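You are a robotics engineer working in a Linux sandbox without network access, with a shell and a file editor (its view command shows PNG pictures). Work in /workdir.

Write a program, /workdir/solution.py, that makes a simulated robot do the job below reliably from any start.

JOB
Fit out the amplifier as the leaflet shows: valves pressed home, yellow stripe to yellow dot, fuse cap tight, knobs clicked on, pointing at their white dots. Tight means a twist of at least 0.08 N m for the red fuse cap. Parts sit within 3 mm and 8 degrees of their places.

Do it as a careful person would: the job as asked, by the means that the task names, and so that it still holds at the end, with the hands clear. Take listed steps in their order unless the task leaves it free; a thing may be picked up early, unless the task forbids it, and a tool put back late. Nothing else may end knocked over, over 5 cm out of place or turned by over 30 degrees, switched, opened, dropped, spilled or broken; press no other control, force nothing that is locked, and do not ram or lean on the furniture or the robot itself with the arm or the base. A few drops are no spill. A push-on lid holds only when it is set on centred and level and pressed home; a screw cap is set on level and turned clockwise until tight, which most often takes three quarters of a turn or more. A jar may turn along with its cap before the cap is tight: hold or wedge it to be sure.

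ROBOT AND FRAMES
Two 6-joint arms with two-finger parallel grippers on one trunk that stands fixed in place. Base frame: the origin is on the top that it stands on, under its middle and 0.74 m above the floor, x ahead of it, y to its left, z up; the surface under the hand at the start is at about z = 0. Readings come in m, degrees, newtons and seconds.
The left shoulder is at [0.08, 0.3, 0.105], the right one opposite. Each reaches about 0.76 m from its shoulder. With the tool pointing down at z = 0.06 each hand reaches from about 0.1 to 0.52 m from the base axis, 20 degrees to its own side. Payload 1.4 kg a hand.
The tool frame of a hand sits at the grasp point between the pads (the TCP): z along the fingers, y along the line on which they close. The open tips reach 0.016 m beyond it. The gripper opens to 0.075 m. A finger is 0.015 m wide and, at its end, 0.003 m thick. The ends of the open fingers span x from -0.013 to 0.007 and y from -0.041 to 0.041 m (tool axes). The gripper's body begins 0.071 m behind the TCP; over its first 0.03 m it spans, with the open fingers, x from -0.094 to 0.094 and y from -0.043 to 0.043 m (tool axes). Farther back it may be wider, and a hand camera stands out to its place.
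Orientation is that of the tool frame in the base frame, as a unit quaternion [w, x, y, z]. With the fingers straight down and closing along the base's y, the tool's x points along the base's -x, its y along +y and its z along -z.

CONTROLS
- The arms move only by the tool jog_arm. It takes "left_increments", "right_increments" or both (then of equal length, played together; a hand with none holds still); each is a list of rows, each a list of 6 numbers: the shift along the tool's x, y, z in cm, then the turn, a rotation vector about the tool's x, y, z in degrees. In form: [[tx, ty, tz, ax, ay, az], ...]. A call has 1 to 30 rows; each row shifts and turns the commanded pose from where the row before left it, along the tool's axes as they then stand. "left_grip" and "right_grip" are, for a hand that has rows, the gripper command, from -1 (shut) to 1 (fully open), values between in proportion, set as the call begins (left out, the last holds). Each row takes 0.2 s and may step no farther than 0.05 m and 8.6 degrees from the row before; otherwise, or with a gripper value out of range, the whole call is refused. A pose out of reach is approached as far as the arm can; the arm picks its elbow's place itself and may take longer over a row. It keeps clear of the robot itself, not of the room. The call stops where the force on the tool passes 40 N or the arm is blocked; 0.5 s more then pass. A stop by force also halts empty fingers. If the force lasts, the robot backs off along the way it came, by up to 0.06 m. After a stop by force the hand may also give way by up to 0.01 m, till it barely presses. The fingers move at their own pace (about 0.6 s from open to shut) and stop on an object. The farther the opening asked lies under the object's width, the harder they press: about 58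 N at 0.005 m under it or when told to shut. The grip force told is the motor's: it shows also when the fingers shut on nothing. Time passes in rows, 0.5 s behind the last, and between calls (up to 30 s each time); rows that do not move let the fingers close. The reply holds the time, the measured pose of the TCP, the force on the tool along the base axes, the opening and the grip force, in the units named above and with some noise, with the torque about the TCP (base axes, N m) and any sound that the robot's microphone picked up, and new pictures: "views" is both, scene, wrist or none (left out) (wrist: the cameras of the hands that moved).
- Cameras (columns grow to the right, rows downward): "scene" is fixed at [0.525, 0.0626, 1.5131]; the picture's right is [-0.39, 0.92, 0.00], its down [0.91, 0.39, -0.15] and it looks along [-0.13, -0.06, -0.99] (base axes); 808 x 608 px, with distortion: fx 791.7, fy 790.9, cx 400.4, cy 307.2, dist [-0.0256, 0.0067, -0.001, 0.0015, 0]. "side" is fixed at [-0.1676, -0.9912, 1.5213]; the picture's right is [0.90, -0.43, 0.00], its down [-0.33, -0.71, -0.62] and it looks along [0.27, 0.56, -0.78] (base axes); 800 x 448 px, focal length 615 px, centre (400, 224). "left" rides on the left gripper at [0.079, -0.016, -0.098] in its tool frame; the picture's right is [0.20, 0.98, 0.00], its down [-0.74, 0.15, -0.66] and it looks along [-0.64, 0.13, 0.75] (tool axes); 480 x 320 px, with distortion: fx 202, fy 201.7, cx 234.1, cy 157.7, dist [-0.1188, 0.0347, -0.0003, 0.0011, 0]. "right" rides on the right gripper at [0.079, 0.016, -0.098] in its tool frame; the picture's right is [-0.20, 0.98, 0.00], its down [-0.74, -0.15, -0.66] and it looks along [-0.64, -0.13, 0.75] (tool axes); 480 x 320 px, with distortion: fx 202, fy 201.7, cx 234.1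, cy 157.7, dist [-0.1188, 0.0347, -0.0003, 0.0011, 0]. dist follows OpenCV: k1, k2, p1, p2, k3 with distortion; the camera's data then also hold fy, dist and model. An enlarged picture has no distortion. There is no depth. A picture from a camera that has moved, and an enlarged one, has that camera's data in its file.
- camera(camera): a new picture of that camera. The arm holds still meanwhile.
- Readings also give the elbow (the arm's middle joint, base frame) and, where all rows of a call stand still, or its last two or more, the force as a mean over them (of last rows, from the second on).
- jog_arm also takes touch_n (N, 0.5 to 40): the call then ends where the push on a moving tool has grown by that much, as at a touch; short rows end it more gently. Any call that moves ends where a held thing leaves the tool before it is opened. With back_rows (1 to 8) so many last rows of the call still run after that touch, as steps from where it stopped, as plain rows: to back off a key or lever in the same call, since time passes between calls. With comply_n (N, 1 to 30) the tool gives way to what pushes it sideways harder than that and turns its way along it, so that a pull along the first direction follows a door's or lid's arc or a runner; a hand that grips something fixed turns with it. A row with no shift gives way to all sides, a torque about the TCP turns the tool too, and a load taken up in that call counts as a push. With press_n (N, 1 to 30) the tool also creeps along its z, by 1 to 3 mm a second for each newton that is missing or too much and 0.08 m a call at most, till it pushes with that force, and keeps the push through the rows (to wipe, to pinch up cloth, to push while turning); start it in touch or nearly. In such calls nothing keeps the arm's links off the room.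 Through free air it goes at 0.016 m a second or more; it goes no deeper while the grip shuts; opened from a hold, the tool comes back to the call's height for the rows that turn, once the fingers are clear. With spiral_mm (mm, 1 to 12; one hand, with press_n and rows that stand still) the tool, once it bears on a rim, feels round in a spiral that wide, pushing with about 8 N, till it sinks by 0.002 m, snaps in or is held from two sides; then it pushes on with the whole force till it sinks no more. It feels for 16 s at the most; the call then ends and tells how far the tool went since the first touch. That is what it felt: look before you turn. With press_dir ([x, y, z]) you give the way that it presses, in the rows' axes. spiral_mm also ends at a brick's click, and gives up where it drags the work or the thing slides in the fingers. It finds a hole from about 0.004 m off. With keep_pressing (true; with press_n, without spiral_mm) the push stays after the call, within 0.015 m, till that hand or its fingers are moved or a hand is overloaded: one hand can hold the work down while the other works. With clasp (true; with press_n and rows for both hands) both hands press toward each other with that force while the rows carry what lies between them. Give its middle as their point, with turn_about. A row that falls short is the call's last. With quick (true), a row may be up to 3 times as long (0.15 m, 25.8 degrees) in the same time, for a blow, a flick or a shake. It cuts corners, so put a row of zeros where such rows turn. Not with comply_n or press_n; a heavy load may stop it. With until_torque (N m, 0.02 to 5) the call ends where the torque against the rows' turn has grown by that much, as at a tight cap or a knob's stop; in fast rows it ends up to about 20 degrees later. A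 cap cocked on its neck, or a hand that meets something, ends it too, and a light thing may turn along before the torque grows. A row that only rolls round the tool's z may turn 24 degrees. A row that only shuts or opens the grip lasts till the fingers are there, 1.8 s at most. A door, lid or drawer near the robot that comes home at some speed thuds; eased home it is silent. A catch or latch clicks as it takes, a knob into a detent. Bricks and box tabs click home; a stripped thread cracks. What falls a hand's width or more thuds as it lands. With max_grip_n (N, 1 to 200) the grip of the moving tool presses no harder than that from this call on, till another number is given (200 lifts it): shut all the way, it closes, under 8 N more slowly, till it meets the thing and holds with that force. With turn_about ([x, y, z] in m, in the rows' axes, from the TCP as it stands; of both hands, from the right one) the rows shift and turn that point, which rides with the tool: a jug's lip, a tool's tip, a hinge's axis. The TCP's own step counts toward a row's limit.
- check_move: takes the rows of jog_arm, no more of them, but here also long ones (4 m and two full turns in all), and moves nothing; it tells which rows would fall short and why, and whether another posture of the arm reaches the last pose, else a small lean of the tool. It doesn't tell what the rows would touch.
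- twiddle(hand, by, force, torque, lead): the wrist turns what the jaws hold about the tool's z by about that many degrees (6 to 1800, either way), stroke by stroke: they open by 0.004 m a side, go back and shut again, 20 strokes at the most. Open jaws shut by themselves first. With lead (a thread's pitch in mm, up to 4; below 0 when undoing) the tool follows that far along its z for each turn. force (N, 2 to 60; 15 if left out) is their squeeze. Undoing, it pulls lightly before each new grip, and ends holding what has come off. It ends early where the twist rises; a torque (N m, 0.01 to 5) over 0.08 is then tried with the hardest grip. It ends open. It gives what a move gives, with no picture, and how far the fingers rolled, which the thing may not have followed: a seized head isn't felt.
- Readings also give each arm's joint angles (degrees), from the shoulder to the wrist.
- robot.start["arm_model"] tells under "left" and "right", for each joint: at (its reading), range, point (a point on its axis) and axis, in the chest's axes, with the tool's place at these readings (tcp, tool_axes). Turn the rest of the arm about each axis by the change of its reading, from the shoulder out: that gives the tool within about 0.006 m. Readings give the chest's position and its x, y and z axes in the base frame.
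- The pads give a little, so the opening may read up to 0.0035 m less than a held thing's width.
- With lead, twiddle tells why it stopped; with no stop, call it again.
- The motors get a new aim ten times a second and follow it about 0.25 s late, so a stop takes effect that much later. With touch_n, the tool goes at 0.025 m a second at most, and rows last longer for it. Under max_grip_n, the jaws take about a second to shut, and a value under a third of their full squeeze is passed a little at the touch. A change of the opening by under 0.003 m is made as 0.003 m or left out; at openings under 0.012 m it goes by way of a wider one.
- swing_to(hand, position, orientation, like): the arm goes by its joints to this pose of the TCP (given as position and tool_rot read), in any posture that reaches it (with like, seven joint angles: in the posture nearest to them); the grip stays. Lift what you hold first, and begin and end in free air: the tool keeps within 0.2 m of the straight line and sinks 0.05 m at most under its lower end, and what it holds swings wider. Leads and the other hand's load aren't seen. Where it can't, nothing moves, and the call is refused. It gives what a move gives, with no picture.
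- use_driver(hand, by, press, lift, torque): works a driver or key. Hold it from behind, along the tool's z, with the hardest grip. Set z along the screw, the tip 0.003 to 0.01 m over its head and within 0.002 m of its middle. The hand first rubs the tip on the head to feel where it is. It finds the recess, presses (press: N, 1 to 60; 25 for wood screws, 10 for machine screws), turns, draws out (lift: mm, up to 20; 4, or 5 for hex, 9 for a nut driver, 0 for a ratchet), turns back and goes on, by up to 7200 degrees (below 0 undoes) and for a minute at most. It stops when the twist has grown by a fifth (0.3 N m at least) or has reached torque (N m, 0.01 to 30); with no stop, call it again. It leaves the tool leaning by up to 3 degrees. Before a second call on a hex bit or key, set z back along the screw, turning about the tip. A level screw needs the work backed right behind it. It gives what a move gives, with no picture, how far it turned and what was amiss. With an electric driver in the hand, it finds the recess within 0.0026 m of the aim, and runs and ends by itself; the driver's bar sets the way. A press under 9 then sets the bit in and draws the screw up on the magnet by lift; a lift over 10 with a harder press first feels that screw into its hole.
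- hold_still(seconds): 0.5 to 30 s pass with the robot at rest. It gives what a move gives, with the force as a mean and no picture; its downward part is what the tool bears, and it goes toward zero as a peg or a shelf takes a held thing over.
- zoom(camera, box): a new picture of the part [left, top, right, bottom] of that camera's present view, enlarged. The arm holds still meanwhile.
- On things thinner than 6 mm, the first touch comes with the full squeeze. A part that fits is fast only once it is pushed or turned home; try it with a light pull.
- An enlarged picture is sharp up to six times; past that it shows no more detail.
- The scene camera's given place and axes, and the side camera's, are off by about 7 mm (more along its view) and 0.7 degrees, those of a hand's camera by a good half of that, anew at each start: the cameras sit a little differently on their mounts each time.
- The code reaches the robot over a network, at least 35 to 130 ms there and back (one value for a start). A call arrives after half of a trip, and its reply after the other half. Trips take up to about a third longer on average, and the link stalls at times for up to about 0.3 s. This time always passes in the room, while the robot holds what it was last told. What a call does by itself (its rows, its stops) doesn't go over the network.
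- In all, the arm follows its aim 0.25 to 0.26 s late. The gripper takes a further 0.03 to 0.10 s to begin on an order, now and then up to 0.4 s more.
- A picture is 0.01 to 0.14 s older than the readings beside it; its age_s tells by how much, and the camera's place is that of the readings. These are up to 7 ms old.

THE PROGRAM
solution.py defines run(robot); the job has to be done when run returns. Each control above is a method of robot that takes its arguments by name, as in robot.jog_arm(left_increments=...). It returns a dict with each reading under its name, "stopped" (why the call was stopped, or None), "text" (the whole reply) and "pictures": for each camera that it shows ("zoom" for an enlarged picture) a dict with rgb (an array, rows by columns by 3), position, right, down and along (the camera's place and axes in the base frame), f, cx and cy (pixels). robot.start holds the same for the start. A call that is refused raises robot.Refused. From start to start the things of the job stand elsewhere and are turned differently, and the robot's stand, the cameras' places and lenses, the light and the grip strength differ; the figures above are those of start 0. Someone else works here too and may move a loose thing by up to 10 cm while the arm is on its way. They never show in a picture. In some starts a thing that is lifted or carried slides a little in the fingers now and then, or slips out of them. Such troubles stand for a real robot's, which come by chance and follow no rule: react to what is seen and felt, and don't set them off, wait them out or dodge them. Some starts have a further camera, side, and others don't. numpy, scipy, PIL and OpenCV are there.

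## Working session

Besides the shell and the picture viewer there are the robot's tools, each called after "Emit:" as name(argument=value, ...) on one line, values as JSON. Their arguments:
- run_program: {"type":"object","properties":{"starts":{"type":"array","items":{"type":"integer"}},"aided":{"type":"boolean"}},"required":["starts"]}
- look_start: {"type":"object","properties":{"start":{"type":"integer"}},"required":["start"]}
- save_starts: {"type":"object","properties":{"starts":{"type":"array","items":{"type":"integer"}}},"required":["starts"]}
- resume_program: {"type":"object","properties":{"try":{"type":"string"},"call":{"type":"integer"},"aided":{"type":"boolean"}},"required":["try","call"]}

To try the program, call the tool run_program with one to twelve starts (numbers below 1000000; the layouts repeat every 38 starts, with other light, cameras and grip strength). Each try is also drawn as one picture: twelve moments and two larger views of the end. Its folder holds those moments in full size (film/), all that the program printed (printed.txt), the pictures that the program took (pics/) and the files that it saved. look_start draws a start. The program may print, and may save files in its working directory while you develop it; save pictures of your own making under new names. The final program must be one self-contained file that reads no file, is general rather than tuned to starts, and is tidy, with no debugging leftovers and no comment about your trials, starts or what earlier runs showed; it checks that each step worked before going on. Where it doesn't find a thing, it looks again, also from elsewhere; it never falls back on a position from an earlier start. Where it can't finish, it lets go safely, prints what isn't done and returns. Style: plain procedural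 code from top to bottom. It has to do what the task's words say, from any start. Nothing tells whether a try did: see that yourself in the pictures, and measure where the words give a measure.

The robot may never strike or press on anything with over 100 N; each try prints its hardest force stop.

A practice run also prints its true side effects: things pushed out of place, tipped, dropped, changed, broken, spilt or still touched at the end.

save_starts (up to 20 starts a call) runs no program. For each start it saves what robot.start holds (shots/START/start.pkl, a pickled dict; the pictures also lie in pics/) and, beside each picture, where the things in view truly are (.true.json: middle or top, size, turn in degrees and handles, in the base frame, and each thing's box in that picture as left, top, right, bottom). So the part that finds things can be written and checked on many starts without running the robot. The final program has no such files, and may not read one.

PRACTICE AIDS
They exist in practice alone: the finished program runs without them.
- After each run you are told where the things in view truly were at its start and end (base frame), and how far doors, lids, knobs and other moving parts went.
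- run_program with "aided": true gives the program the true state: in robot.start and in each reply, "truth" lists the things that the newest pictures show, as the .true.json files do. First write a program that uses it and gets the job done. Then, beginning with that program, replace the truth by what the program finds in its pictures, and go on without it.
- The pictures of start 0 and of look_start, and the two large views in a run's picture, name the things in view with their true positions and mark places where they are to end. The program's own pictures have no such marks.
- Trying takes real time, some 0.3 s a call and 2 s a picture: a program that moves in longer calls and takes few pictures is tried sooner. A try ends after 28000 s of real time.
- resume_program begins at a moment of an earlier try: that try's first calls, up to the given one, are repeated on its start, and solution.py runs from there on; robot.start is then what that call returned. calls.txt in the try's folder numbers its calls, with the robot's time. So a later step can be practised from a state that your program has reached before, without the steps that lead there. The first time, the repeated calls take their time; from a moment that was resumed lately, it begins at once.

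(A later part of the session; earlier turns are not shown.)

```bash
cd /workdir; sed -n '1,/^def stripe_profile/p' src/f_finding.py
```

```text
# ---------------------------------------------------------------- finding things

# Ranges of log brightness, log red over green and log green over blue, against the table's grey.
COLOURS = {
    "dull": ((-9, 0.1), (-0.25, 0.42), (-0.25, 0.42)),
    "red": ((-9, 9), (0.75, 9), (-0.3, 0.5)),
    "brown": ((-1.8, -0.2), (0.37, 0.85), (0.2, 0.85)),
    "wood": ((-1.3, 0.4), (0.12, 0.5), (0.2, 0.7)),
    "cream": ((-0.2, 9), (0.0, 0.2), (0.05, 0.24)),
    "plain": ((-9, 9), (-0.2, 0.16), (-0.2, 0.14)),
}
# Coloured stretches of each part in mm: from and to which height, radius, and by which radius the colour has ended.
PATCHES = {
    "tall": [("black", 2, 19.5, 15.7, 21), ("glassy", 26, 86, 14, 23)],
    "short": [("red", 2, 19.5, 15.7, 21), ("glassy", 26, 54, 13, 22)],
    "fat": [("brown", 2, 19.5, 15.7, 21), ("glassy", 26, 96, 15, 30)],
    "can": [("spot", 79, 79, 4.5, 12)],
    "knob": [("cream", 3, 16, 12, 18)],
    "cap": [("red", 3, 23, 12.5, 19)],
}
STOCK = {"large block": 1, "small block": 1, "tall": 4, "fat": 1, "short": 2, "can": 2, "fuse": 1, "cap": 1, "knob": 3}
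WORK_AREA = lattice(np.arange(0, 0.72, 0.003), np.arange(-0.78, 0.78, 0.003), [0])
LEANS = {"tall": (92, 25), "short": (97, 30), "fat": (98, 83, 25)}


def table_grey(view, logs):
    """The table's colour in a picture of log colours: the commonest among the near greys."""
    table = sample(view, WORK_AREA[::23], logs)
    table = table[np.isfinite(table[:, 0])]
    table = table if len(table) > 30 else logs[::6, ::6].reshape(-1, 3)
    table = table[np.ptp(table, axis=1) <= max(0.4, np.percentile(np.ptp(table, axis=1), 10))]
    grey = np.median(table[table.mean(1) >= np.percentile(table.mean(1), 30)], 0)
    for width in (0.1, 0.06, 0.04):
        off = table - grey
        grey += np.average(off, 0, np.exp(-(np.ptp(off, axis=1) / width) ** 2 - (off.mean(1) / 0.3) ** 2) + 1e-12)
    return grey


def colour_maps(view):
    """How much each pixel of a view has each colour, from 0 to 255."""
    logs = np.log(cv2.GaussianBlur(np.float32(view.rgb), (0, 0), 0.6) + 12)
    red, green, blue = cv2.split(logs - table_grey(view, logs))
    light = (red + green + blue) / 3
    maps = dict.fromkeys(COLOURS, 1.0)
    for colour, ranges in COLOURS.items():
        for tint, (low, high), soft in zip((light, red - green, green - blue), ranges, (0.3, 0.06, 0.05)):
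            maps[colour] *= np.clip(np.minimum(tint - low, high - tint) / soft + 0.5, 0, 1)
    width = max(3 * MM * view.f / view.pose[2, 3] * -view.pose[2, 2], 1.2)
    grain = cv2.GaussianBlur(np.abs(light - cv2.GaussianBlur(light, (0, 0), width)), (0, 0), width)
    raised = cv2.morphologyEx(light, cv2.MORPH_TOPHAT, np.ones((int(6 * width) * 2 + 1,) * 2))
    dull, plain = maps.pop("dull"), maps.pop("plain")
    maps.update(glassy=np.clip(grain / 0.1 - 0.2, 0, 1) * dull, black=np.clip(-light / 0.9 - 0.25, 0, 1) * dull,
                spot=np.clip((cv2.GaussianBlur(light, (0, 0), 3 * width) - light) / 0.15 - 0.3, 0, 1),
                table=plain * ((raised < 0.2) | (light < 0.1)))
    maps = {colour: np.uint8(255 * image) for colour, image in maps.items()}
    for base in ("black", "brown", "red"):  # closed over the stripe and over highlights
        maps[base] = cv2.morphologyEx(maps[base], cv2.MORPH_CLOSE, np.ones((int(width) * 2 + 3,) * 2))
    return maps


def coloured(view, colour, points):
    """How much a view has a colour at these points, from 0 to 1; NaN outside the picture."""
    view.colours = view.colours or colour_maps(view)
    return sample(view, points, view.colours[colour]) / 255


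def share(view, colour, points):
    """The share of each set of points (..., m, 3) that falls on a colour."""
    return np.nan_to_num(coloured(view, colour, points)).mean(-1)


def rings(radius, heights, count=12):
    angles, z = lattice(np.arange(count) * 2 * np.pi / count, heights).T
    return np.c_[radius * np.cos(angles), radius * np.sin(angles), z] * MM


def probes(kind, pose):
    """For each colour of a thing, points in its frame that show it and points round about that do not."""
    if kind in HOLES:
        half, along = SOLIDS[kind][0][1], (-0.8, -0.4, 0, 0.4, 0.8)
        edge = np.vstack([lattice(along, (-1, 1), [0]), lattice((-1, 1), along, [0])])
        return [("wood", edge * (half - 5 * MM) + BLOCK_TOP * UP, edge * (half + 8 * MM) + BLOCK_TOP * UP)]
    found = []
    for colour, bottom, top, radius, beyond in PATCHES[kind]:
        level = rings(1, [0]) / MM @ pose[:3, :3]
        outside = (level * beyond + np.outer((top + bottom) / 2 + (top - bottom) * 0.3 * level[:, 2], UP)) * MM
        inside = rings(0.7 * radius, np.linspace(bottom + 1, top - 1, 3 + int((top - bottom) / 20)), 6)
        found.append((colour, inside, outside[np.abs(level[:, 2]) < 0.8]))
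    return found


def contrast(view, kind, poses):
    """How well the colours of a thing stand out at each of some poses that lean alike, up to 1."""
    scores = [share(view, colour, carry(poses, inside)) * (1 - 0.8 * share(view, colour, carry(poses, outside)))
              for colour, inside, outside in probes(kind, poses[0])]
    return np.prod(scores, 0) ** (1 / len(scores))


def resting(kind, tilt):
    """The pose of a thing that rests at a tilt on the plane z = 0, its middle over the origin."""
    if not tilt:
        return np.eye(4)
    pose = turn(1, tilt) @ shift(-HEIGHT[kind] / 2 * UP)
    profile = np.array([(radius, 0, z) for z0, r0, z1, r1, _ in SIDES[kind] for z, radius in ((z0, r0), (z1, r1))]
                       + [(radius, 0, z) for z, radius, _ in RIMS[kind]]) * MM
    return lifted(pose, -carry(pose, profile)[:, 2].min())


def ground(points):
    """Height of the table, a block or the chassis under each point."""
    heights = np.zeros(len(points))
    for item in S.things:
        if item.kind == "chassis" or item.kind in HOLES:
            over = (np.abs(carry(inverse(item.pose), points)[:, :2]) < SOLIDS[item.kind][0][1][:2]).all(1)
            heights[over] = PLATE if item is S.chassis else BLOCK_TOP
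    return heights


def guesses(view, kind, tilt, places):
    """Poses at a tilt at which a picture's colours suggest a thing, the best first."""
    rest, block, things = resting(kind, tilt), kind in HOLES, solid_things() + fixed_things()
    colour, inside, _ = probes(kind, rest)[0]
    key = carry(rest, inside.mean(0))
    steep = 0 < tilt < 60 * DEG
    spots = places + np.outer(0 if block or steep else ground(places), UP)
    probe = key[2] * UP + rings(22 if block else 3, [0], 5)
    spots = spots[in_batches(lambda some: share(view, colour, some[:, None] + probe), spots, 10000) > 0.4]
    spots = spots[in_sight(view, spots + key[2] * UP, things)]
    inner, outer = (spots[:, None] + key[2] * UP + rings(radius, [0]) for radius in ((22, 110) if block else (3, 30)))
    merit = share(view, colour, inner) * (1 - share(view, colour, outer)) ** 0.5
    spots = spots[np.argsort(-merit)[:min((merit > 0.3).sum(), 3000)]]
    angles = np.arange(0, 180, 4) if block else np.arange(0, 360, 9) if tilt else np.zeros(1)
    turned = turn(2, angles * DEG) @ shift(-key * [1, 1, 0]) @ rest
    poses = (np.float32(shift(spots)) @ np.float32(turned[:, None])).reshape(-1, 4, 4)
    scores = in_batches(lambda some: contrast(view, kind, some), poses) if len(poses) else np.zeros(0)
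    poses, kept = poses[np.argsort(-scores)[:min((scores > 0.25).sum(), 20000)]], []
    depth = overlap(kind, poses, things)
    poses = poses[(depth < 8 * MM) & ((depth > -9 * MM) | (not steep))]  # a steep valve leans on something
    while len(poses) and len(kept) < (4 if block else 4 + STOCK[kind] * (10 if tilt > 1 else 3)):
        kept.append(from_vector(to_vector(poses[0])))
        ends = carry(inverse(poses[0]) @ poses, np.outer([0, HEIGHT[kind]], UP))
        poses = poses[length((ends - ends[0]) * [1, 1, 0.7]).max(1) > (0.02 if block else 0.014)]
    return kept


def solid_things(*spared):
    spared = [getattr(item, "stands_for", item) for item in spared]
    return [item for item in S.things if item.kind != "clutter" and not any(item is other for other in spared)]


def refit(item, views, spread, height=0.0):
    """Fit a resting thing to pictures; returns how well its edges and its colour agree with them.

    It keeps its height and lean unless a doubt of the `height` is given.
    """
    axis, tipped = item.pose[:3, 2], lean(item.pose) > 10 * DEG
    frame = shift(middle(item)) @ turn(2, np.arctan2(axis[1], axis[0]))
    swivel = spread / 0.1 if item.kind in HOLES else 2 * spread / HEIGHT[item.kind] * tipped
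    tipping = 0.75 * swivel * tipped * (height > 0)
    doubt = np.maximum([spread * (1 + tipped), spread, height, tipping * (lean(item.pose) < 1), tipping, swivel], 1e-6)
    item.pose, edges = fit_outline(item, views, frame, doubt, solid_things(item))
    return edges * np.clip(0.6 + 0.7 * colour_match(item, views), 0, 1)


def settle(item, views, spread, height=0.0):
    """Refit a thing from several starts round about and keep the best."""
    offsets = np.vstack([np.zeros(3), rings(3 * spread / MM, [0], 6)])
    trials = [thing(item.kind, shift(offset) @ item.pose, stands_for=item) for offset in offsets]
    scores = [refit(trial, views, spread, height) for trial in trials]
    item.pose = trials[np.argmax(scores)].pose
    return refit(item, views, 1.5 * MM, height)


def slack(item):
    """The doubt of a loose thing's height: none if it stands, some if it lies and may lean on something."""
    return 1.2 * MM * (lean(item.pose) > 10 * DEG)


def colour_match(item, views):
    """The share of a thing's visible face that has its main colour."""
    if item.kind == "fuse":
        return 1.0
    colour, points, _ = probes(item.kind, item.pose)[0]
    inward = points
    if item.kind not in HOLES:
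        _, bottom, top, radius, _ = PATCHES[item.kind][0]
        points, inward = (rings(radius + extra, np.linspace(bottom, top, 5), 24) for extra in (0.5, -0.8))
    points, inward = carry(item.pose, points), carry(item.pose, inward)
    values = np.concatenate([coloured(view, colour, inward)
                             [facing(view, points, item) & in_sight(view, points, solid_things(item))] for view in views])
    return np.nansum(values) / (np.isfinite(values).sum() + 2)


def overlap(kind, poses, things):
    """How deep a thing at one or more poses reaches into any of these things."""
    heights = np.linspace(0.2, 0.8, 5) * HEIGHT[kind]
    radii = np.minimum(0.8 * SOLIDS[kind][0][2], 0.8 * np.minimum(heights, heights[::-1]))
    return -gap(carry(poses, np.outer(heights, UP)), radii, things, -1.0, 0.01)


def closer(views, item):
    """A view that shows a thing well: one of these, or a new enlarged one, which is added."""
    points = around(corners(item), 8 * MM)
    for view in views[1:]:
        if (np.abs(project(view, points) / view.size - 0.5) < 0.5).all():
            return view
    if in_sight(views[0], points).any():
        views.append(look(views[0].camera, around(np.round(middle(item), 1), 0.17 if views[0].camera == "scene" else 0.12)))
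    return views[-1]


def candidates(view, kind, tilts):
    """Things of a kind that may be in a view."""
    blocks = [item for item in S.things if item.kind in HOLES]
    if kind == "fuse":
        return [thing(kind, item.pose @ shift(FUSE_HOLE - 14 * MM * UP)) for item in blocks if item.kind == "small block"]
    places = WORK_AREA[::2 if kind in HOLES else 1]
    poses = [pose for tilt in tilts for pose in guesses(view, kind, tilt * DEG, places)]
    if kind == "small block":
        hole = HOLES[kind] + rings(9, [0])
        poses = [min(pose, pose @ turn(2, np.pi), key=lambda p: share(view, "wood", carry(p, hole))) for pose in poses]
    if kind == "tall":  # dark all over, so that its ends are easily mistaken
        poses += [pose @ shift(0.078 * UP) @ turn(0, np.pi) for pose in poses if lean(pose) > 60 * DEG]
    return [thing(kind, pose) for pose in poses]


def holes():
    return [item.pose @ shift(hole) for item in S.things if item.kind in HOLES for hole in HOLES[item.kind]]


def best_valve(pose, views, spread):
    """The kind of valve that best explains the pictures at a pose, and its score."""
    trials = [thing(kind, pose) for kind in VALVES]
    scores = [refit(trial, views, spread) + 0.08 * (missing(trial.kind) > 0) for trial in trials]
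    return trials[np.argmax(scores)], max(scores)


def find_in_holes(views):
    """Add the valves that cover holes of the blocks."""
    found = []
    for hole in holes():
        rim, view = carry(hole, rings(13, [0.5], 24)), closer(views, thing("short", hole))
        if share(view, "wood", rim) < 0.6:
            found.append(best_valve(hole, [view], 1.5 * MM))
    for item, score in sorted(found, key=lambda entry: -entry[1]):
        rim = carry(item.pose, rings(13, [0.5], 24))
        if score > 0.25 and overlap(item.kind, item.pose, solid_things()) < 3 * MM and in_sight(views[0], rim, solid_things()).mean() > 0.3:
            item.score = score  # dev
            S.things.append(item)


def missing(kind):
    return max(STOCK[kind] - sum(item.kind == kind for item in S.things), 0)


def find(views, kinds, needed, steep=False):
    """Add what these views show of the things that are missing, if asked also valves that lean steeply."""
    found = []
    for kind in filter(missing, kinds):
        for item in candidates(views[0], kind, [tilt for tilt in LEANS.get(kind, [0]) if steep or not 0 < tilt < 60]):
            view = closer(views, item)
            score = refit(item, [view], 3 * MM, slack(item))
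            known = any(other.kind == kind and length(middle(other) - middle(item)) < 4 * MM and best > score
                        for best, other in found)
            known |= any(other.kind == kind and length(middle(other) - middle(item)) < 0.015 for other in S.ghosts)
            if score > 0.4 and not known:
                found.append((settle(item, [view], 3 * MM, slack(item)), item))
    for score, item in sorted(found, key=lambda entry: -entry[0]):
        score -= 0.15 * (item.kind == "can")  # any dark spot looks a little like one
        if score > needed and missing(item.kind) and (item.kind == "fuse" or overlap(item.kind, item.pose, solid_things()) < 3 * MM):
            item.score = score  # dev
            S.things.append(item)


def map_clutter(view):
    """Map what stands on the table besides the job's own things."""
    origin = shift([0, -0.8, 0])
    shape = np.rint(2 * SOLIDS["clutter"][0][1][:2] / CELL).astype(int)
    cells = carry(origin, lattice(np.arange(shape[0]), np.arange(shape[1]), [0]) * CELL)
    taken = np.all([coloured(view, "table", cells + z * UP) < 0.5 for z in (0.006, 0.018)], 0)
    known = solid_things() + fixed_things()
    for z in (0.002, 0.018):
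        taken[taken] = in_batches(lambda some: (gap(toward_eye(view, some), 0.0, known, -1.0, 0.01) > 4 * MM)
                                  & in_sight(view, some), cells[taken] + z * UP)
    taken = ndimage.binary_closing(ndimage.binary_opening(taken.reshape(shape), np.ones((3, 3))), np.ones((19, 19)))
    distance = (ndimage.distance_transform_edt(~taken) - ndimage.distance_transform_edt(taken)) * CELL
    S.things = solid_things() + [thing("clutter", origin, map=distance)]


def stripe_profile(item, view, spins):
```

```bash
cd /workdir; ls; wc -l src/*.py dev/*.py
```

```text
__pycache__
data
dev
old
pics
runs
shots
solution.py
src
start0
tools
view
   203 src/a_geometry.py
   177 src/b_world.py
   227 src/c_motion.py
   276 src/d_cameras.py
   205 src/e_outline.py
   327 src/f_finding.py
   261 src/g_planning.py
   133 src/h_survey.py
   394 src/i_handling.py
    46 src/y_setup.py
   111 src/z_run.py
     3 dev/_res.py
    34 dev/_x.py
    13 dev/cal.py
    53 dev/cap1.py
    20 dev/close.py
     3 dev/full.py
    69 dev/harness.py
    22 dev/ins1.py
    17 dev/ins2.py
    15 dev/ins3.py
    58 dev/ins4.py
    53 dev/ins5.py
    17 dev/prep.py
    35 dev/prims.py
    12 dev/surv2.py
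    18 dev/track.py
    48 dev/x1.py
    42 dev/x2.py
    28 dev/x3.py
    32 dev/x4.py
    31 dev/x5.py
    22 dev/x6.py
  3005 total
```

```bash
cd /workdir; cat src/i_handling.py
```

```text
# ---------------------------------------------------------------- taking and leaving parts

def held_pose(hand):
    return tool(hand) @ S.arm[hand].hold


def measure_hold(hand):
    """Look how the part sits in the fingers.

    The picture tells little of depth, so the part keeps the height at which it was gripped unless it has plainly slid.
    """
    arm, item = S.arm[hand], S.arm[hand].held
    if not holds(hand, arm.route.width - 3 * MM):
        raise Setback(f"the {NAMES[item.kind]} has slipped from the fingers")
    item.pose = held_pose(hand)
    view = look(hand, around(corners(item), 0.012))
    frame = tool_at(hand, view.joints)
    level, scale, others = frame @ turn(1, arm.upward), np.repeat([MM, DEG], 3), solid_things(item)
    firm = fit_outline(thing(item.kind, frame @ arm.gripped), [view], level, scale * (1.5, 0.7, 0.05, 1, 2, 1), others)
    pivots = (0,) if firm[1] > 0.55 else (0, -20, 20, -40, 40)
    slid = max((fit_outline(thing(item.kind, frame @ turn(1, pivot * DEG) @ arm.gripped), [view], level,
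                            scale * (4, 0.7, 4, 1, 9, 1), others) for pivot in pivots), key=lambda fit: fit[1])
    moved = length(carry(slid[0], CORNERS[item.kind]) - carry(firm[0], CORNERS[item.kind])).max()  # dev
    has_slid = slid[1] > max(firm[1] / 0.65, 0.45)
    item.pose = slid[0] if has_slid else firm[0]
    log('hold', round(firm[1], 2), round(slid[1], 2), 'apart %.1f' % (moved * 1000), 'SLID' * bool(has_slid), 'moved', (inverse(frame) @ item.pose - arm.gripped)[:3, 3] * 1000, to_vector(inverse(frame) @ item.pose @ inverse(arm.gripped))[3:] / DEG, 'w %.1f' % (arm.opening * 1000), versus(item, view))  # dev
    if item.kind in MARKED:
        measure_spin(item, view)
        log('  spin', item.mark, item.profile)  # dev
    arm.hold = inverse(frame) @ item.pose
    arm.gripped = arm.hold if has_slid else arm.gripped @ turn(2, heading(inverse(arm.gripped) @ arm.hold))


def holds(hand, width):
    """Whether the fingers stand as far apart as something of this width would keep them."""
    return S.arm[hand].opening > max(width - 7 * MM, 2 * MM)


def reach_for(hand, item, grip, opening):
    """Bring the open fingers round a part, after a last look at it."""
    park(OTHER[hand])
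    if opening < S.arm[hand].asked:
        set_jaws(hand, opening)
    S.shunned.append(item.pose @ grip)  # till it has worked
    travel(hand, nearest_joints(hand, backed_off(hand, item.kind, item.pose, grip)))
    set_jaws(hand, opening)
    expected, view = middle(item), close_look(hand, item)
    score = refit(item, [view], 1 * MM, slack(item))
    score = score if score > 0.55 else settle(item, [view], 1.5 * MM, slack(item))
    log('reach', item.kind, hand, round(score, 2), (middle(item) - expected) * 1000, versus(item, view))  # dev
    if score < 0.3 or length(middle(item) - expected) > 8 * MM:
        raise Setback(f"the {NAMES[item.kind]} is not where it was")
    ready, grasp = backed_off(hand, item.kind, item.pose, grip), item.pose @ grip
    for pose in [ready] + list(between(ready, grasp, 0.02)):
        glide(hand, pose)
        miss = steer(hand, pose, FINGERTIP / 2, 1 * MM)
        if miss > 3 * MM:
            raise Setback(f"something is in the fingers' way, {miss / MM:.0f} mm off")
    S.shunned.pop()


def shut(hand, kind, width):
    """Close the fingers on a part and check that they hold it."""
    arm, opening = S.arm[hand], S.arm[hand].asked
    set_jaws(hand, 0.0, SQUEEZE[kind])
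    send(hand, [arm.aim] * 2)
    if not holds(hand, width) or arm.opening > width + 4 * MM:
        log('  shut at', arm.opening * 1000)  # dev
        S.shunned.append(tool(hand))
        set_jaws(hand, opening)
        raise Setback(f"the fingers did not close on the {NAMES[kind]}")


def pick_up(route):
    hand, item, arm = route.hand, route.item, S.arm[route.hand]
    item.checked = False
    reach_for(hand, item, route.grip, route.opening)
    shut(hand, item.kind, route.width)
    if item.mark == "exact" and lean(item.pose) > 1:  # closing fingers may roll a lying valve
        item.mark = "rough"
    arm.held, arm.hold, item.checked = item, inverse(route.grip), True
    arm.hold[[0, 2], 3] = (inverse(tool(hand)) @ item.pose)[[0, 2], 3]
    arm.gripped, arm.upward = arm.hold, np.arctan2(*tool(hand)[2, [0, 2]])
    arm.refuge, arm.route = lifted(tool(hand), 0.022), route
    glide(hand, arm.refuge)
    measure_hold(hand)


def drag(route):
    """Rest the fingertips on a lying part and draw it over the table."""
    hand, item, arm = route.hand, route.item, S.arm[route.hand]
    item.checked = False
    reach_for(hand, item, inverse(item.pose) @ lifted(item.pose @ route.grip, 5 * MM), route.opening)
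    start, item.mark = item.pose @ route.grip, "unseen"
    bias = arm.aim - joints_for(hand, lifted(start, 5 * MM))[0]
    poses = lifted(shift(np.outer([0, 0, *np.linspace(0, 1, 6), 1], route.move)) @ start, -2 * MM)
    arm.refuge = None
    send(hand, [bearing(hand, pose, FINGERTIP, 5) + bias for pose in poses], 0.12)
    log('  dragged', route.move * 1000, (tool(hand) - start)[:3, 3] * 1000, S.reply[hand + '_force'])  # dev
    item.pose = shift((tool(hand) - start)[:3, 3] * [1, 1, 0]) @ item.pose
    relax(hand)
    glide(hand, lifted(tool(hand), 0.012))
    S.shunned.append(start)  # in case that the part has not come along


def hover(hand, pose):
    """Bring the held part to a pose, and note how far the joints' aim has to lead them for that."""
    arm, target = S.arm[hand], pose @ inverse(S.arm[hand].hold)
    glide(hand, target)
    steer(hand, target, arm.hold[:3, 3])
    arm.bias = arm.aim - joints_for(hand, target)[0]


def aim_for(hand, pose, force=0.0):
    """The joint aim with which the held part, held up at a pose, presses down with a force."""
    arm = S.arm[hand]
    return bearing(hand, pose @ inverse(arm.hold), arm.hold[:3, 3], force) + arm.bias


def offset(hand, pose):
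    return (held_pose(hand) - pose)[:3, 3]


def light_force(hand):
    return 1.5 if S.arm[hand].held.kind == "can" else 4


def tap(hand, pose, depth, first=()):
    """Lower the held part lightly from just over a pose to some depth under it."""
    force = light_force(hand)
    steps = ((4 * MM, 0), (4 * MM, 0), (-depth / 2, 0), (-depth, force), (-depth, force))
    send(hand, [*first] + [aim_for(hand, lifted(pose, height), push) for height, push in steps], 0.12)


def feel_height(hand, goal, ledge):
    """Touch down beside the way in to learn how low the held part truly hangs.

    The picture of the hold leaves its depth in doubt, so most of an error lies along the line of sight.
    """
    arm = S.arm[hand]
    beside = shift(-(11 if arm.held.kind == "cap" else 8) * MM * S.chassis.pose[:3, 1]) @ lifted(goal, ledge)
    hover(hand, lifted(beside, 6 * MM))
    for lower in (0.0, 4 * MM):
        tap(hand, lifted(beside, -lower), 3 * MM)
        error = offset(hand, beside)[2] + 0.5 * MM
        log('  felt', offset(hand, beside) * 1000, S.reply[hand + '_force'])  # dev
        if error > -4 * MM - lower:
            break
    else:
        raise Setback(f"the {NAMES[arm.held.kind]} does not touch down")
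    ray = unit(held_pose(hand)[:3, 3] - camera_pose(hand)[:3, 3])
    change = -error * np.r_[ray[:2] * ray[2] / (ray[2] ** 2 + 0.3), 1]
    log('  change', change * 1000, round(ray[2], 2))  # dev
    send(hand, [aim_for(hand, lifted(beside, error + 5 * MM))], 0.12)
    arm.gripped = arm.hold = shift(change @ tool(hand)[:3, :3]) @ arm.hold
    arm.upward = np.arctan2(*tool(hand)[2, [0, 2]])


def seek(hand, goal, ledge, depth):
    """Tap round about, at the likeliest place first, till the held part sinks some depth past a ledge.

    Returns the goal, moved sideways to where the part went in.
    """
    hover(hand, lifted(goal, ledge + 4 * MM))
    places = lattice(*[np.arange(-7, 7.1, 0.5) * MM] * 2, [0])
    odds = (1 + (length(places) / (2.5 * MM)) ** 2) ** -2.5
    near = np.exp(-(length(places[:, None] - places) / (1.5 * MM)) ** 4)
    drift, aims = np.zeros(3), []
    for _ in range(20):
        target = places[(near @ odds).argmax()]
        tap(hand, shift(target - drift) @ lifted(goal, ledge), depth, aims)
        reached = offset(hand, goal) * [1, 1, 0]
        log('  tap', round(ledge * 1000), target[:2] * 1000, offset(hand, goal) * 1000, S.reply[hand + '_force'])  # dev
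        if ledge - depth <= offset(hand, goal)[2] < ledge - depth / 2:  # half way in, held back by friction
            sink(hand, shift(reached) @ goal, ledge - depth - MM, 2 * light_force(hand))
        if offset(hand, goal)[2] < ledge - depth:
            return shift(reached) @ goal
        drift += 0.4 * (reached - target)
        odds *= 1 - 0.8 * np.exp(-(length(places - reached) / (1.5 * MM)) ** 4)
        aims = [aim_for(hand, shift(reached) @ lifted(goal, ledge + 5 * MM))]
    send(hand, aims, 0.12)
    raise Setback(f"the {NAMES[S.arm[hand].held.kind]} does not go in")


def sink(hand, goal, height, force):
    """Press the held part lightly toward a height over its goal; returns the height that it gets to."""
    send(hand, [aim_for(hand, lifted(goal, height), force)] * 2, 0.12)
    log('  sink', round(height * 1000), force, offset(hand, goal) * 1000, S.reply[hand + '_force'], S.reply.get('heard', ''))  # dev
    return offset(hand, goal)[2]


def relax(hand):
    send(hand, [S.arm[hand].joints] * 2, 0.3)


def can_turn(hand, pose):
    """Whether the arm has room to turn the held part to this pose."""
    arm = S.arm[hand]
    joints, room = joints_for(hand, pose @ inverse(arm.hold))
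    return (room > DEG and abs(joints[4]) < 84 * DEG
            and clearance(hand, joints[None], finger_balls(arm.opening), obstacles(hand))[0] > 0)


def find_key(hand, goal):
    """Turn a valve to and fro till the key of its spigot drops into the slot; returns the goal as then turned."""
    for angle in (0, 8, -8, -16, 16, 24, -24, -32, 32):
        tried = goal @ turn(2, angle * DEG)
        if (not angle or can_turn(hand, tried)) and sink(hand, tried, 5 * MM, 9) < 6.8 * MM:
            return tried
    S.arm[hand].held.mark = "unseen"
    raise Setback("the valve's key does not find its slot")


def centre_key(hand, goal):
    """Turn a valve lightly within its key's play; if the slot stops it early, returns the goal in the slot's middle."""
    angles = [angle for angle in (11, -11, 18, -18, 25, -25) if can_turn(hand, goal @ turn(2, angle * DEG))]
    for angle in angles[:2] if angles[:2] == [11, -11] else angles:
        tried, way = goal @ turn(2, angle * DEG), np.sign(angle)
        sink(hand, tried, 5 * MM, 3)
        lag = way * heading(inverse(held_pose(hand)) @ tried)
        log('  key', angle, lag / DEG, S.reply[hand + '_torque'][2])  # dev
        if lag > 1.7 * DEG:
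            middle_of_slot = tried @ turn(2, -way * (lag + KEY_PLAY))
            return middle_of_slot if can_turn(hand, middle_of_slot) else goal
    return goal


def press_home(hand, goal):
    """Give a valve or a knob a firm push, harder if need be, till it snaps home."""
    free = sink(hand, goal, 5 * MM * (S.arm[hand].held.kind in VALVES), 9)
    for force in (20, 25, 30, 35):
        light, firm = (aim_for(hand, lifted(goal, offset(hand, goal)[2]), push) for push in (9, force))
        try:
            send(hand, [light, firm, firm, firm, light])
        except Setback as trouble:  # the robot may end a hard push by itself
            log('  stop', force, S.clicked)  # dev
        relax(hand)
        log('  relaxed', force, S.clicked, offset(hand, goal) * 1000, to_vector(inverse(goal) @ held_pose(hand))[3:] / DEG)  # dev
        if S.clicked or offset(hand, goal)[2] < free - 3 * MM:
            return
    raise Setback(f"the {NAMES[S.arm[hand].held.kind]} does not snap home")


def let_go(hand, opening, pose):
    """Open the fingers and draw them off the part, which stays at a pose."""
    arm, item = S.arm[hand], S.arm[hand].held
    relax(hand)
    set_jaws(hand, opening)
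    arm.refuge = backed_off(hand, item.kind, held_pose(hand), inverse(arm.hold))
    arm.held, item.pose = None, pose
    glide(hand, arm.refuge)


def carry_over(hand, pose, height):
    """Take the held part to some height over a pose; returns whether it is then still held as was thought."""
    arm = S.arm[hand]
    log('put', arm.held.kind, pose[:3, 3] * 1000, 'lean', round(lean(pose) / DEG), 'tilt', round(180 - lean(arm.hold) / DEG))  # dev
    travel(hand, nearest_joints(hand, lifted(pose, height) @ inverse(arm.hold)))
    before = arm.hold
    measure_hold(hand)
    change = to_vector(arm.hold @ inverse(before))
    return length(change[:3]) < 5 * MM and length(change[3:]) < 6 * DEG


def set_aside(hand, pose, opening, regardless):
    """Leave the held part in a hole of a block or on the table; if `regardless`, even where it stops short."""
    item, block = S.arm[hand].held, in_block(S.arm[hand].held.kind, pose)
    if block:
        trial, view = thing(block.kind, block.pose, stands_for=block), look(hand)
        score = refit(trial, [view], 1.5 * MM)
        log('  block', round(score, 2), round(colour_match(trial, [view]), 2), (trial.pose @ inverse(block.pose) @ pose - pose)[:3, 3] * 1000, versus(trial, view))  # dev
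        if score < 0.18 and colour_match(block, [view]) < 0.25:
            raise Setback(f"the {block.kind} is not where it was")
        if score > 0.4:
            pose, block.pose = trial.pose @ inverse(block.pose) @ pose, trial.pose
        pose = seek(hand, pose, 13.5 * MM, 6 * MM)
    else:
        hover(hand, lifted(pose, 5 * MM))
    if sink(hand, pose, 0.0, 2.5) > 8 * MM and not regardless:
        raise Setback(f"the {NAMES[item.kind]} does not go down")
    item.checked = lean(pose) < 1 and (item.kind not in VALVES or item.mark == "exact") and not regardless
    let_go(hand, opening, shift(offset(hand, pose) * [1, 1, 0]) @ pose)


def insert(hand, seat, opening):
    """Fit the held part into its seat, let go, and check that it is there."""
    item, goal = S.arm[hand].held, seat
    ledges, S.clicked = np.array(LEDGES[item.kind]) * MM, False
    if item.kind not in ("can", "fuse"):
        feel_height(hand, seat, ledges[0])
    if item.kind == "cap":  # it passes the fuse with room to spare
        hover(hand, lifted(seat, ledges[0] + 4 * MM))
        ledges = ledges[1:]
    for ledge in ledges:
        goal = seek(hand, goal, ledge, 3 * MM)
    if item.kind in VALVES:
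        goal = centre_key(hand, find_key(hand, goal))
    elif sink(hand, goal, 0.0, 3) > 4 * MM:
        raise Setback(f"the {NAMES[item.kind]} does not go down")
    if item.kind in MARKED:
        press_home(hand, goal)
    seat, item.home = lifted(seat, -4 * MM * (item.kind == "fuse")), True
    let_go(hand, opening, seat)
    view = close_look(hand, item)
    score = refit(item, [view], 0.7 * MM, 2 * MM)
    if item.kind == "knob":
        measure_spin(item, view)
    error = to_vector(inverse(seat) @ item.pose)
    log('seated', round(score, 2), error * np.repeat([1000, 1 / DEG], 3), item.kind == 'knob' and item.profile, versus(item, view))  # dev
    if score < 0.4 or abs(error[2]) > 3 * MM or abs(error[5]) > 5 * DEG:
        item.pose = seat
        score = inspect(item, 2 * MM)
        error = to_vector(inverse(seat) @ item.pose)
        log('  again', error * np.repeat([1000, 1 / DEG], 3))  # dev
    if score < 0.25 or abs(error[2]) > 4 * MM or (item.kind == "knob" and abs(error[5]) > 6 * DEG):
        item.home = item.checked = False
        raise Setback(f"the {NAMES[item.kind]} is not in its seat")
    item.pose = seat


def put_down(route):
    """Leave the held part in its seat if this grip allows, else where a better grip can be had."""
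    route.tries += 1
    pose, seated = choose_place(route)
    if route.direct and not seated:
        S.shunned.append(route.seat @ route.grip)
        route.direct = False
    S.shunned.append(pose @ inverse(S.arm[route.hand].hold))
    if not carry_over(route.hand, pose, (LEDGES[route.item.kind][0] + 7 if seated else 20) * MM):
        log('  hold changed')  # dev
        route.tries -= 0.75  # the place is chosen anew
    elif seated:
        insert(route.hand, pose, route.width + 8 * MM)
    else:
        set_aside(route.hand, pose, route.width + 8 * MM, route.tries > 3)
    S.shunned.pop()


def stroke_for(cap):
    """The hand and the longest run of grips through which it can turn the cap clockwise."""
    grips, width, _ = grip_families("cap")[0]
    lowest_place, runs = lifted(cap.pose, HOLDER_TOP - 7 * MM - THREAD - cap.pose[2, 3]), []
    for hand in SIDE:
        costs = grip_costs(hand, cap, lowest_place, grips, THREAD, width + 9 * MM)
        for tilt in range(grips.shape[1]):
            for first in range(STEPS):
                azimuths = (first - np.arange(16)) % STEPS
                run = costs[azimuths, tilt]
                for count in range(3, np.isfinite(np.cumsum(run)).sum() + 1):
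                    runs.append((np.log(count - 1.5) - 0.3 * run[:count].max() - grips[0, tilt, 2, 2] * 2, hand, grips[azimuths[:count], tilt]))
    if not runs:
        raise Setback("there is no room to turn the fuse cap")
    return max(runs, key=lambda run: run[0])[1:]


def twist(hand, poses):
    """Turn the gripped cap through these tool poses; returns how far the hand lags and which torque it meets."""
    try:
        send(hand, [bearing(hand, pose, FINGERTIP / 2, 2) for pose in [*poses, poses[-1]]], 0.7)
    except Setback:
        return np.array([np.pi, 0.0])
    log('  lag', round(to_vector(tool(hand) @ inverse(poses[-1]))[5] / DEG, 2), S.reply[hand + '_torque'], S.reply[hand + '_grasp_force'])  # dev
    return np.array([to_vector(tool(hand) @ inverse(poses[-1]))[5], S.reply[hand + "_torque"][2]])


def screw_on(cap):
    """Turn the cap, stroke by stroke, till it has stood against the fingers' twist in three grips running."""
    hand, grips = stroke_for(cap)
    width, seat = GRIPS["cap"][0][2] * MM, S.chassis.pose @ shift(HOLDER - 7 * MM * UP)
    reach_for(hand, cap, grips[0], width + 9 * MM)
    log('stroke', hand, 10 * (len(grips) - 1), 'tilt', np.arccos(-grips[0, 2, 2]) / DEG)  # dev
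    place, turned, stands, readings = cap.pose, 0, 0, [np.zeros(2)] * 3
    while stands < 3 and turned < 1800:
        poses = lifted(place, seat[2, 3] - place[2, 3] - min((turned + 60) / 360 * LEAD, THREAD)) @ grips
        steer(hand, poses[0], FINGERTIP / 2, 1 * MM)
        shut(hand, "cap", width)
        for steps in np.array_split(np.arange(1, len(grips)), (len(grips) + 2) // 4):
            readings.append(twist(hand, poses[steps]))
            stands = (stands + 1) * (readings[-1] - np.percentile(readings, 35, 0) > [1 * DEG, 0.13]).any()
            turned += 10 * len(steps)
            if stands:
                break
        log('  turned', turned, stands)  # dev
        set_jaws(hand, width + 9 * MM)
        send(hand, joints_for(hand, poses[[*range(steps[-1], 0, -2), 0, 0]])[0], 0.8)
    glide(hand, backed_off(hand, "cap", place, grips[0]))
    cap.pose, view = lifted(place, seat[2, 3] - place[2, 3] - THREAD), close_look(hand, cap)
    score = refit(cap, [view], 0.7 * MM, 2 * MM)
    log('screwed', round(score, 2), (cap.pose - seat)[:3, 3] * 1000, versus(cap, view))  # dev
    if stands < 3 or cap.pose[2, 3] > seat[2, 3] - THREAD / 2:
        raise Setback("the fuse cap is not tight")
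    S.tight = True
```

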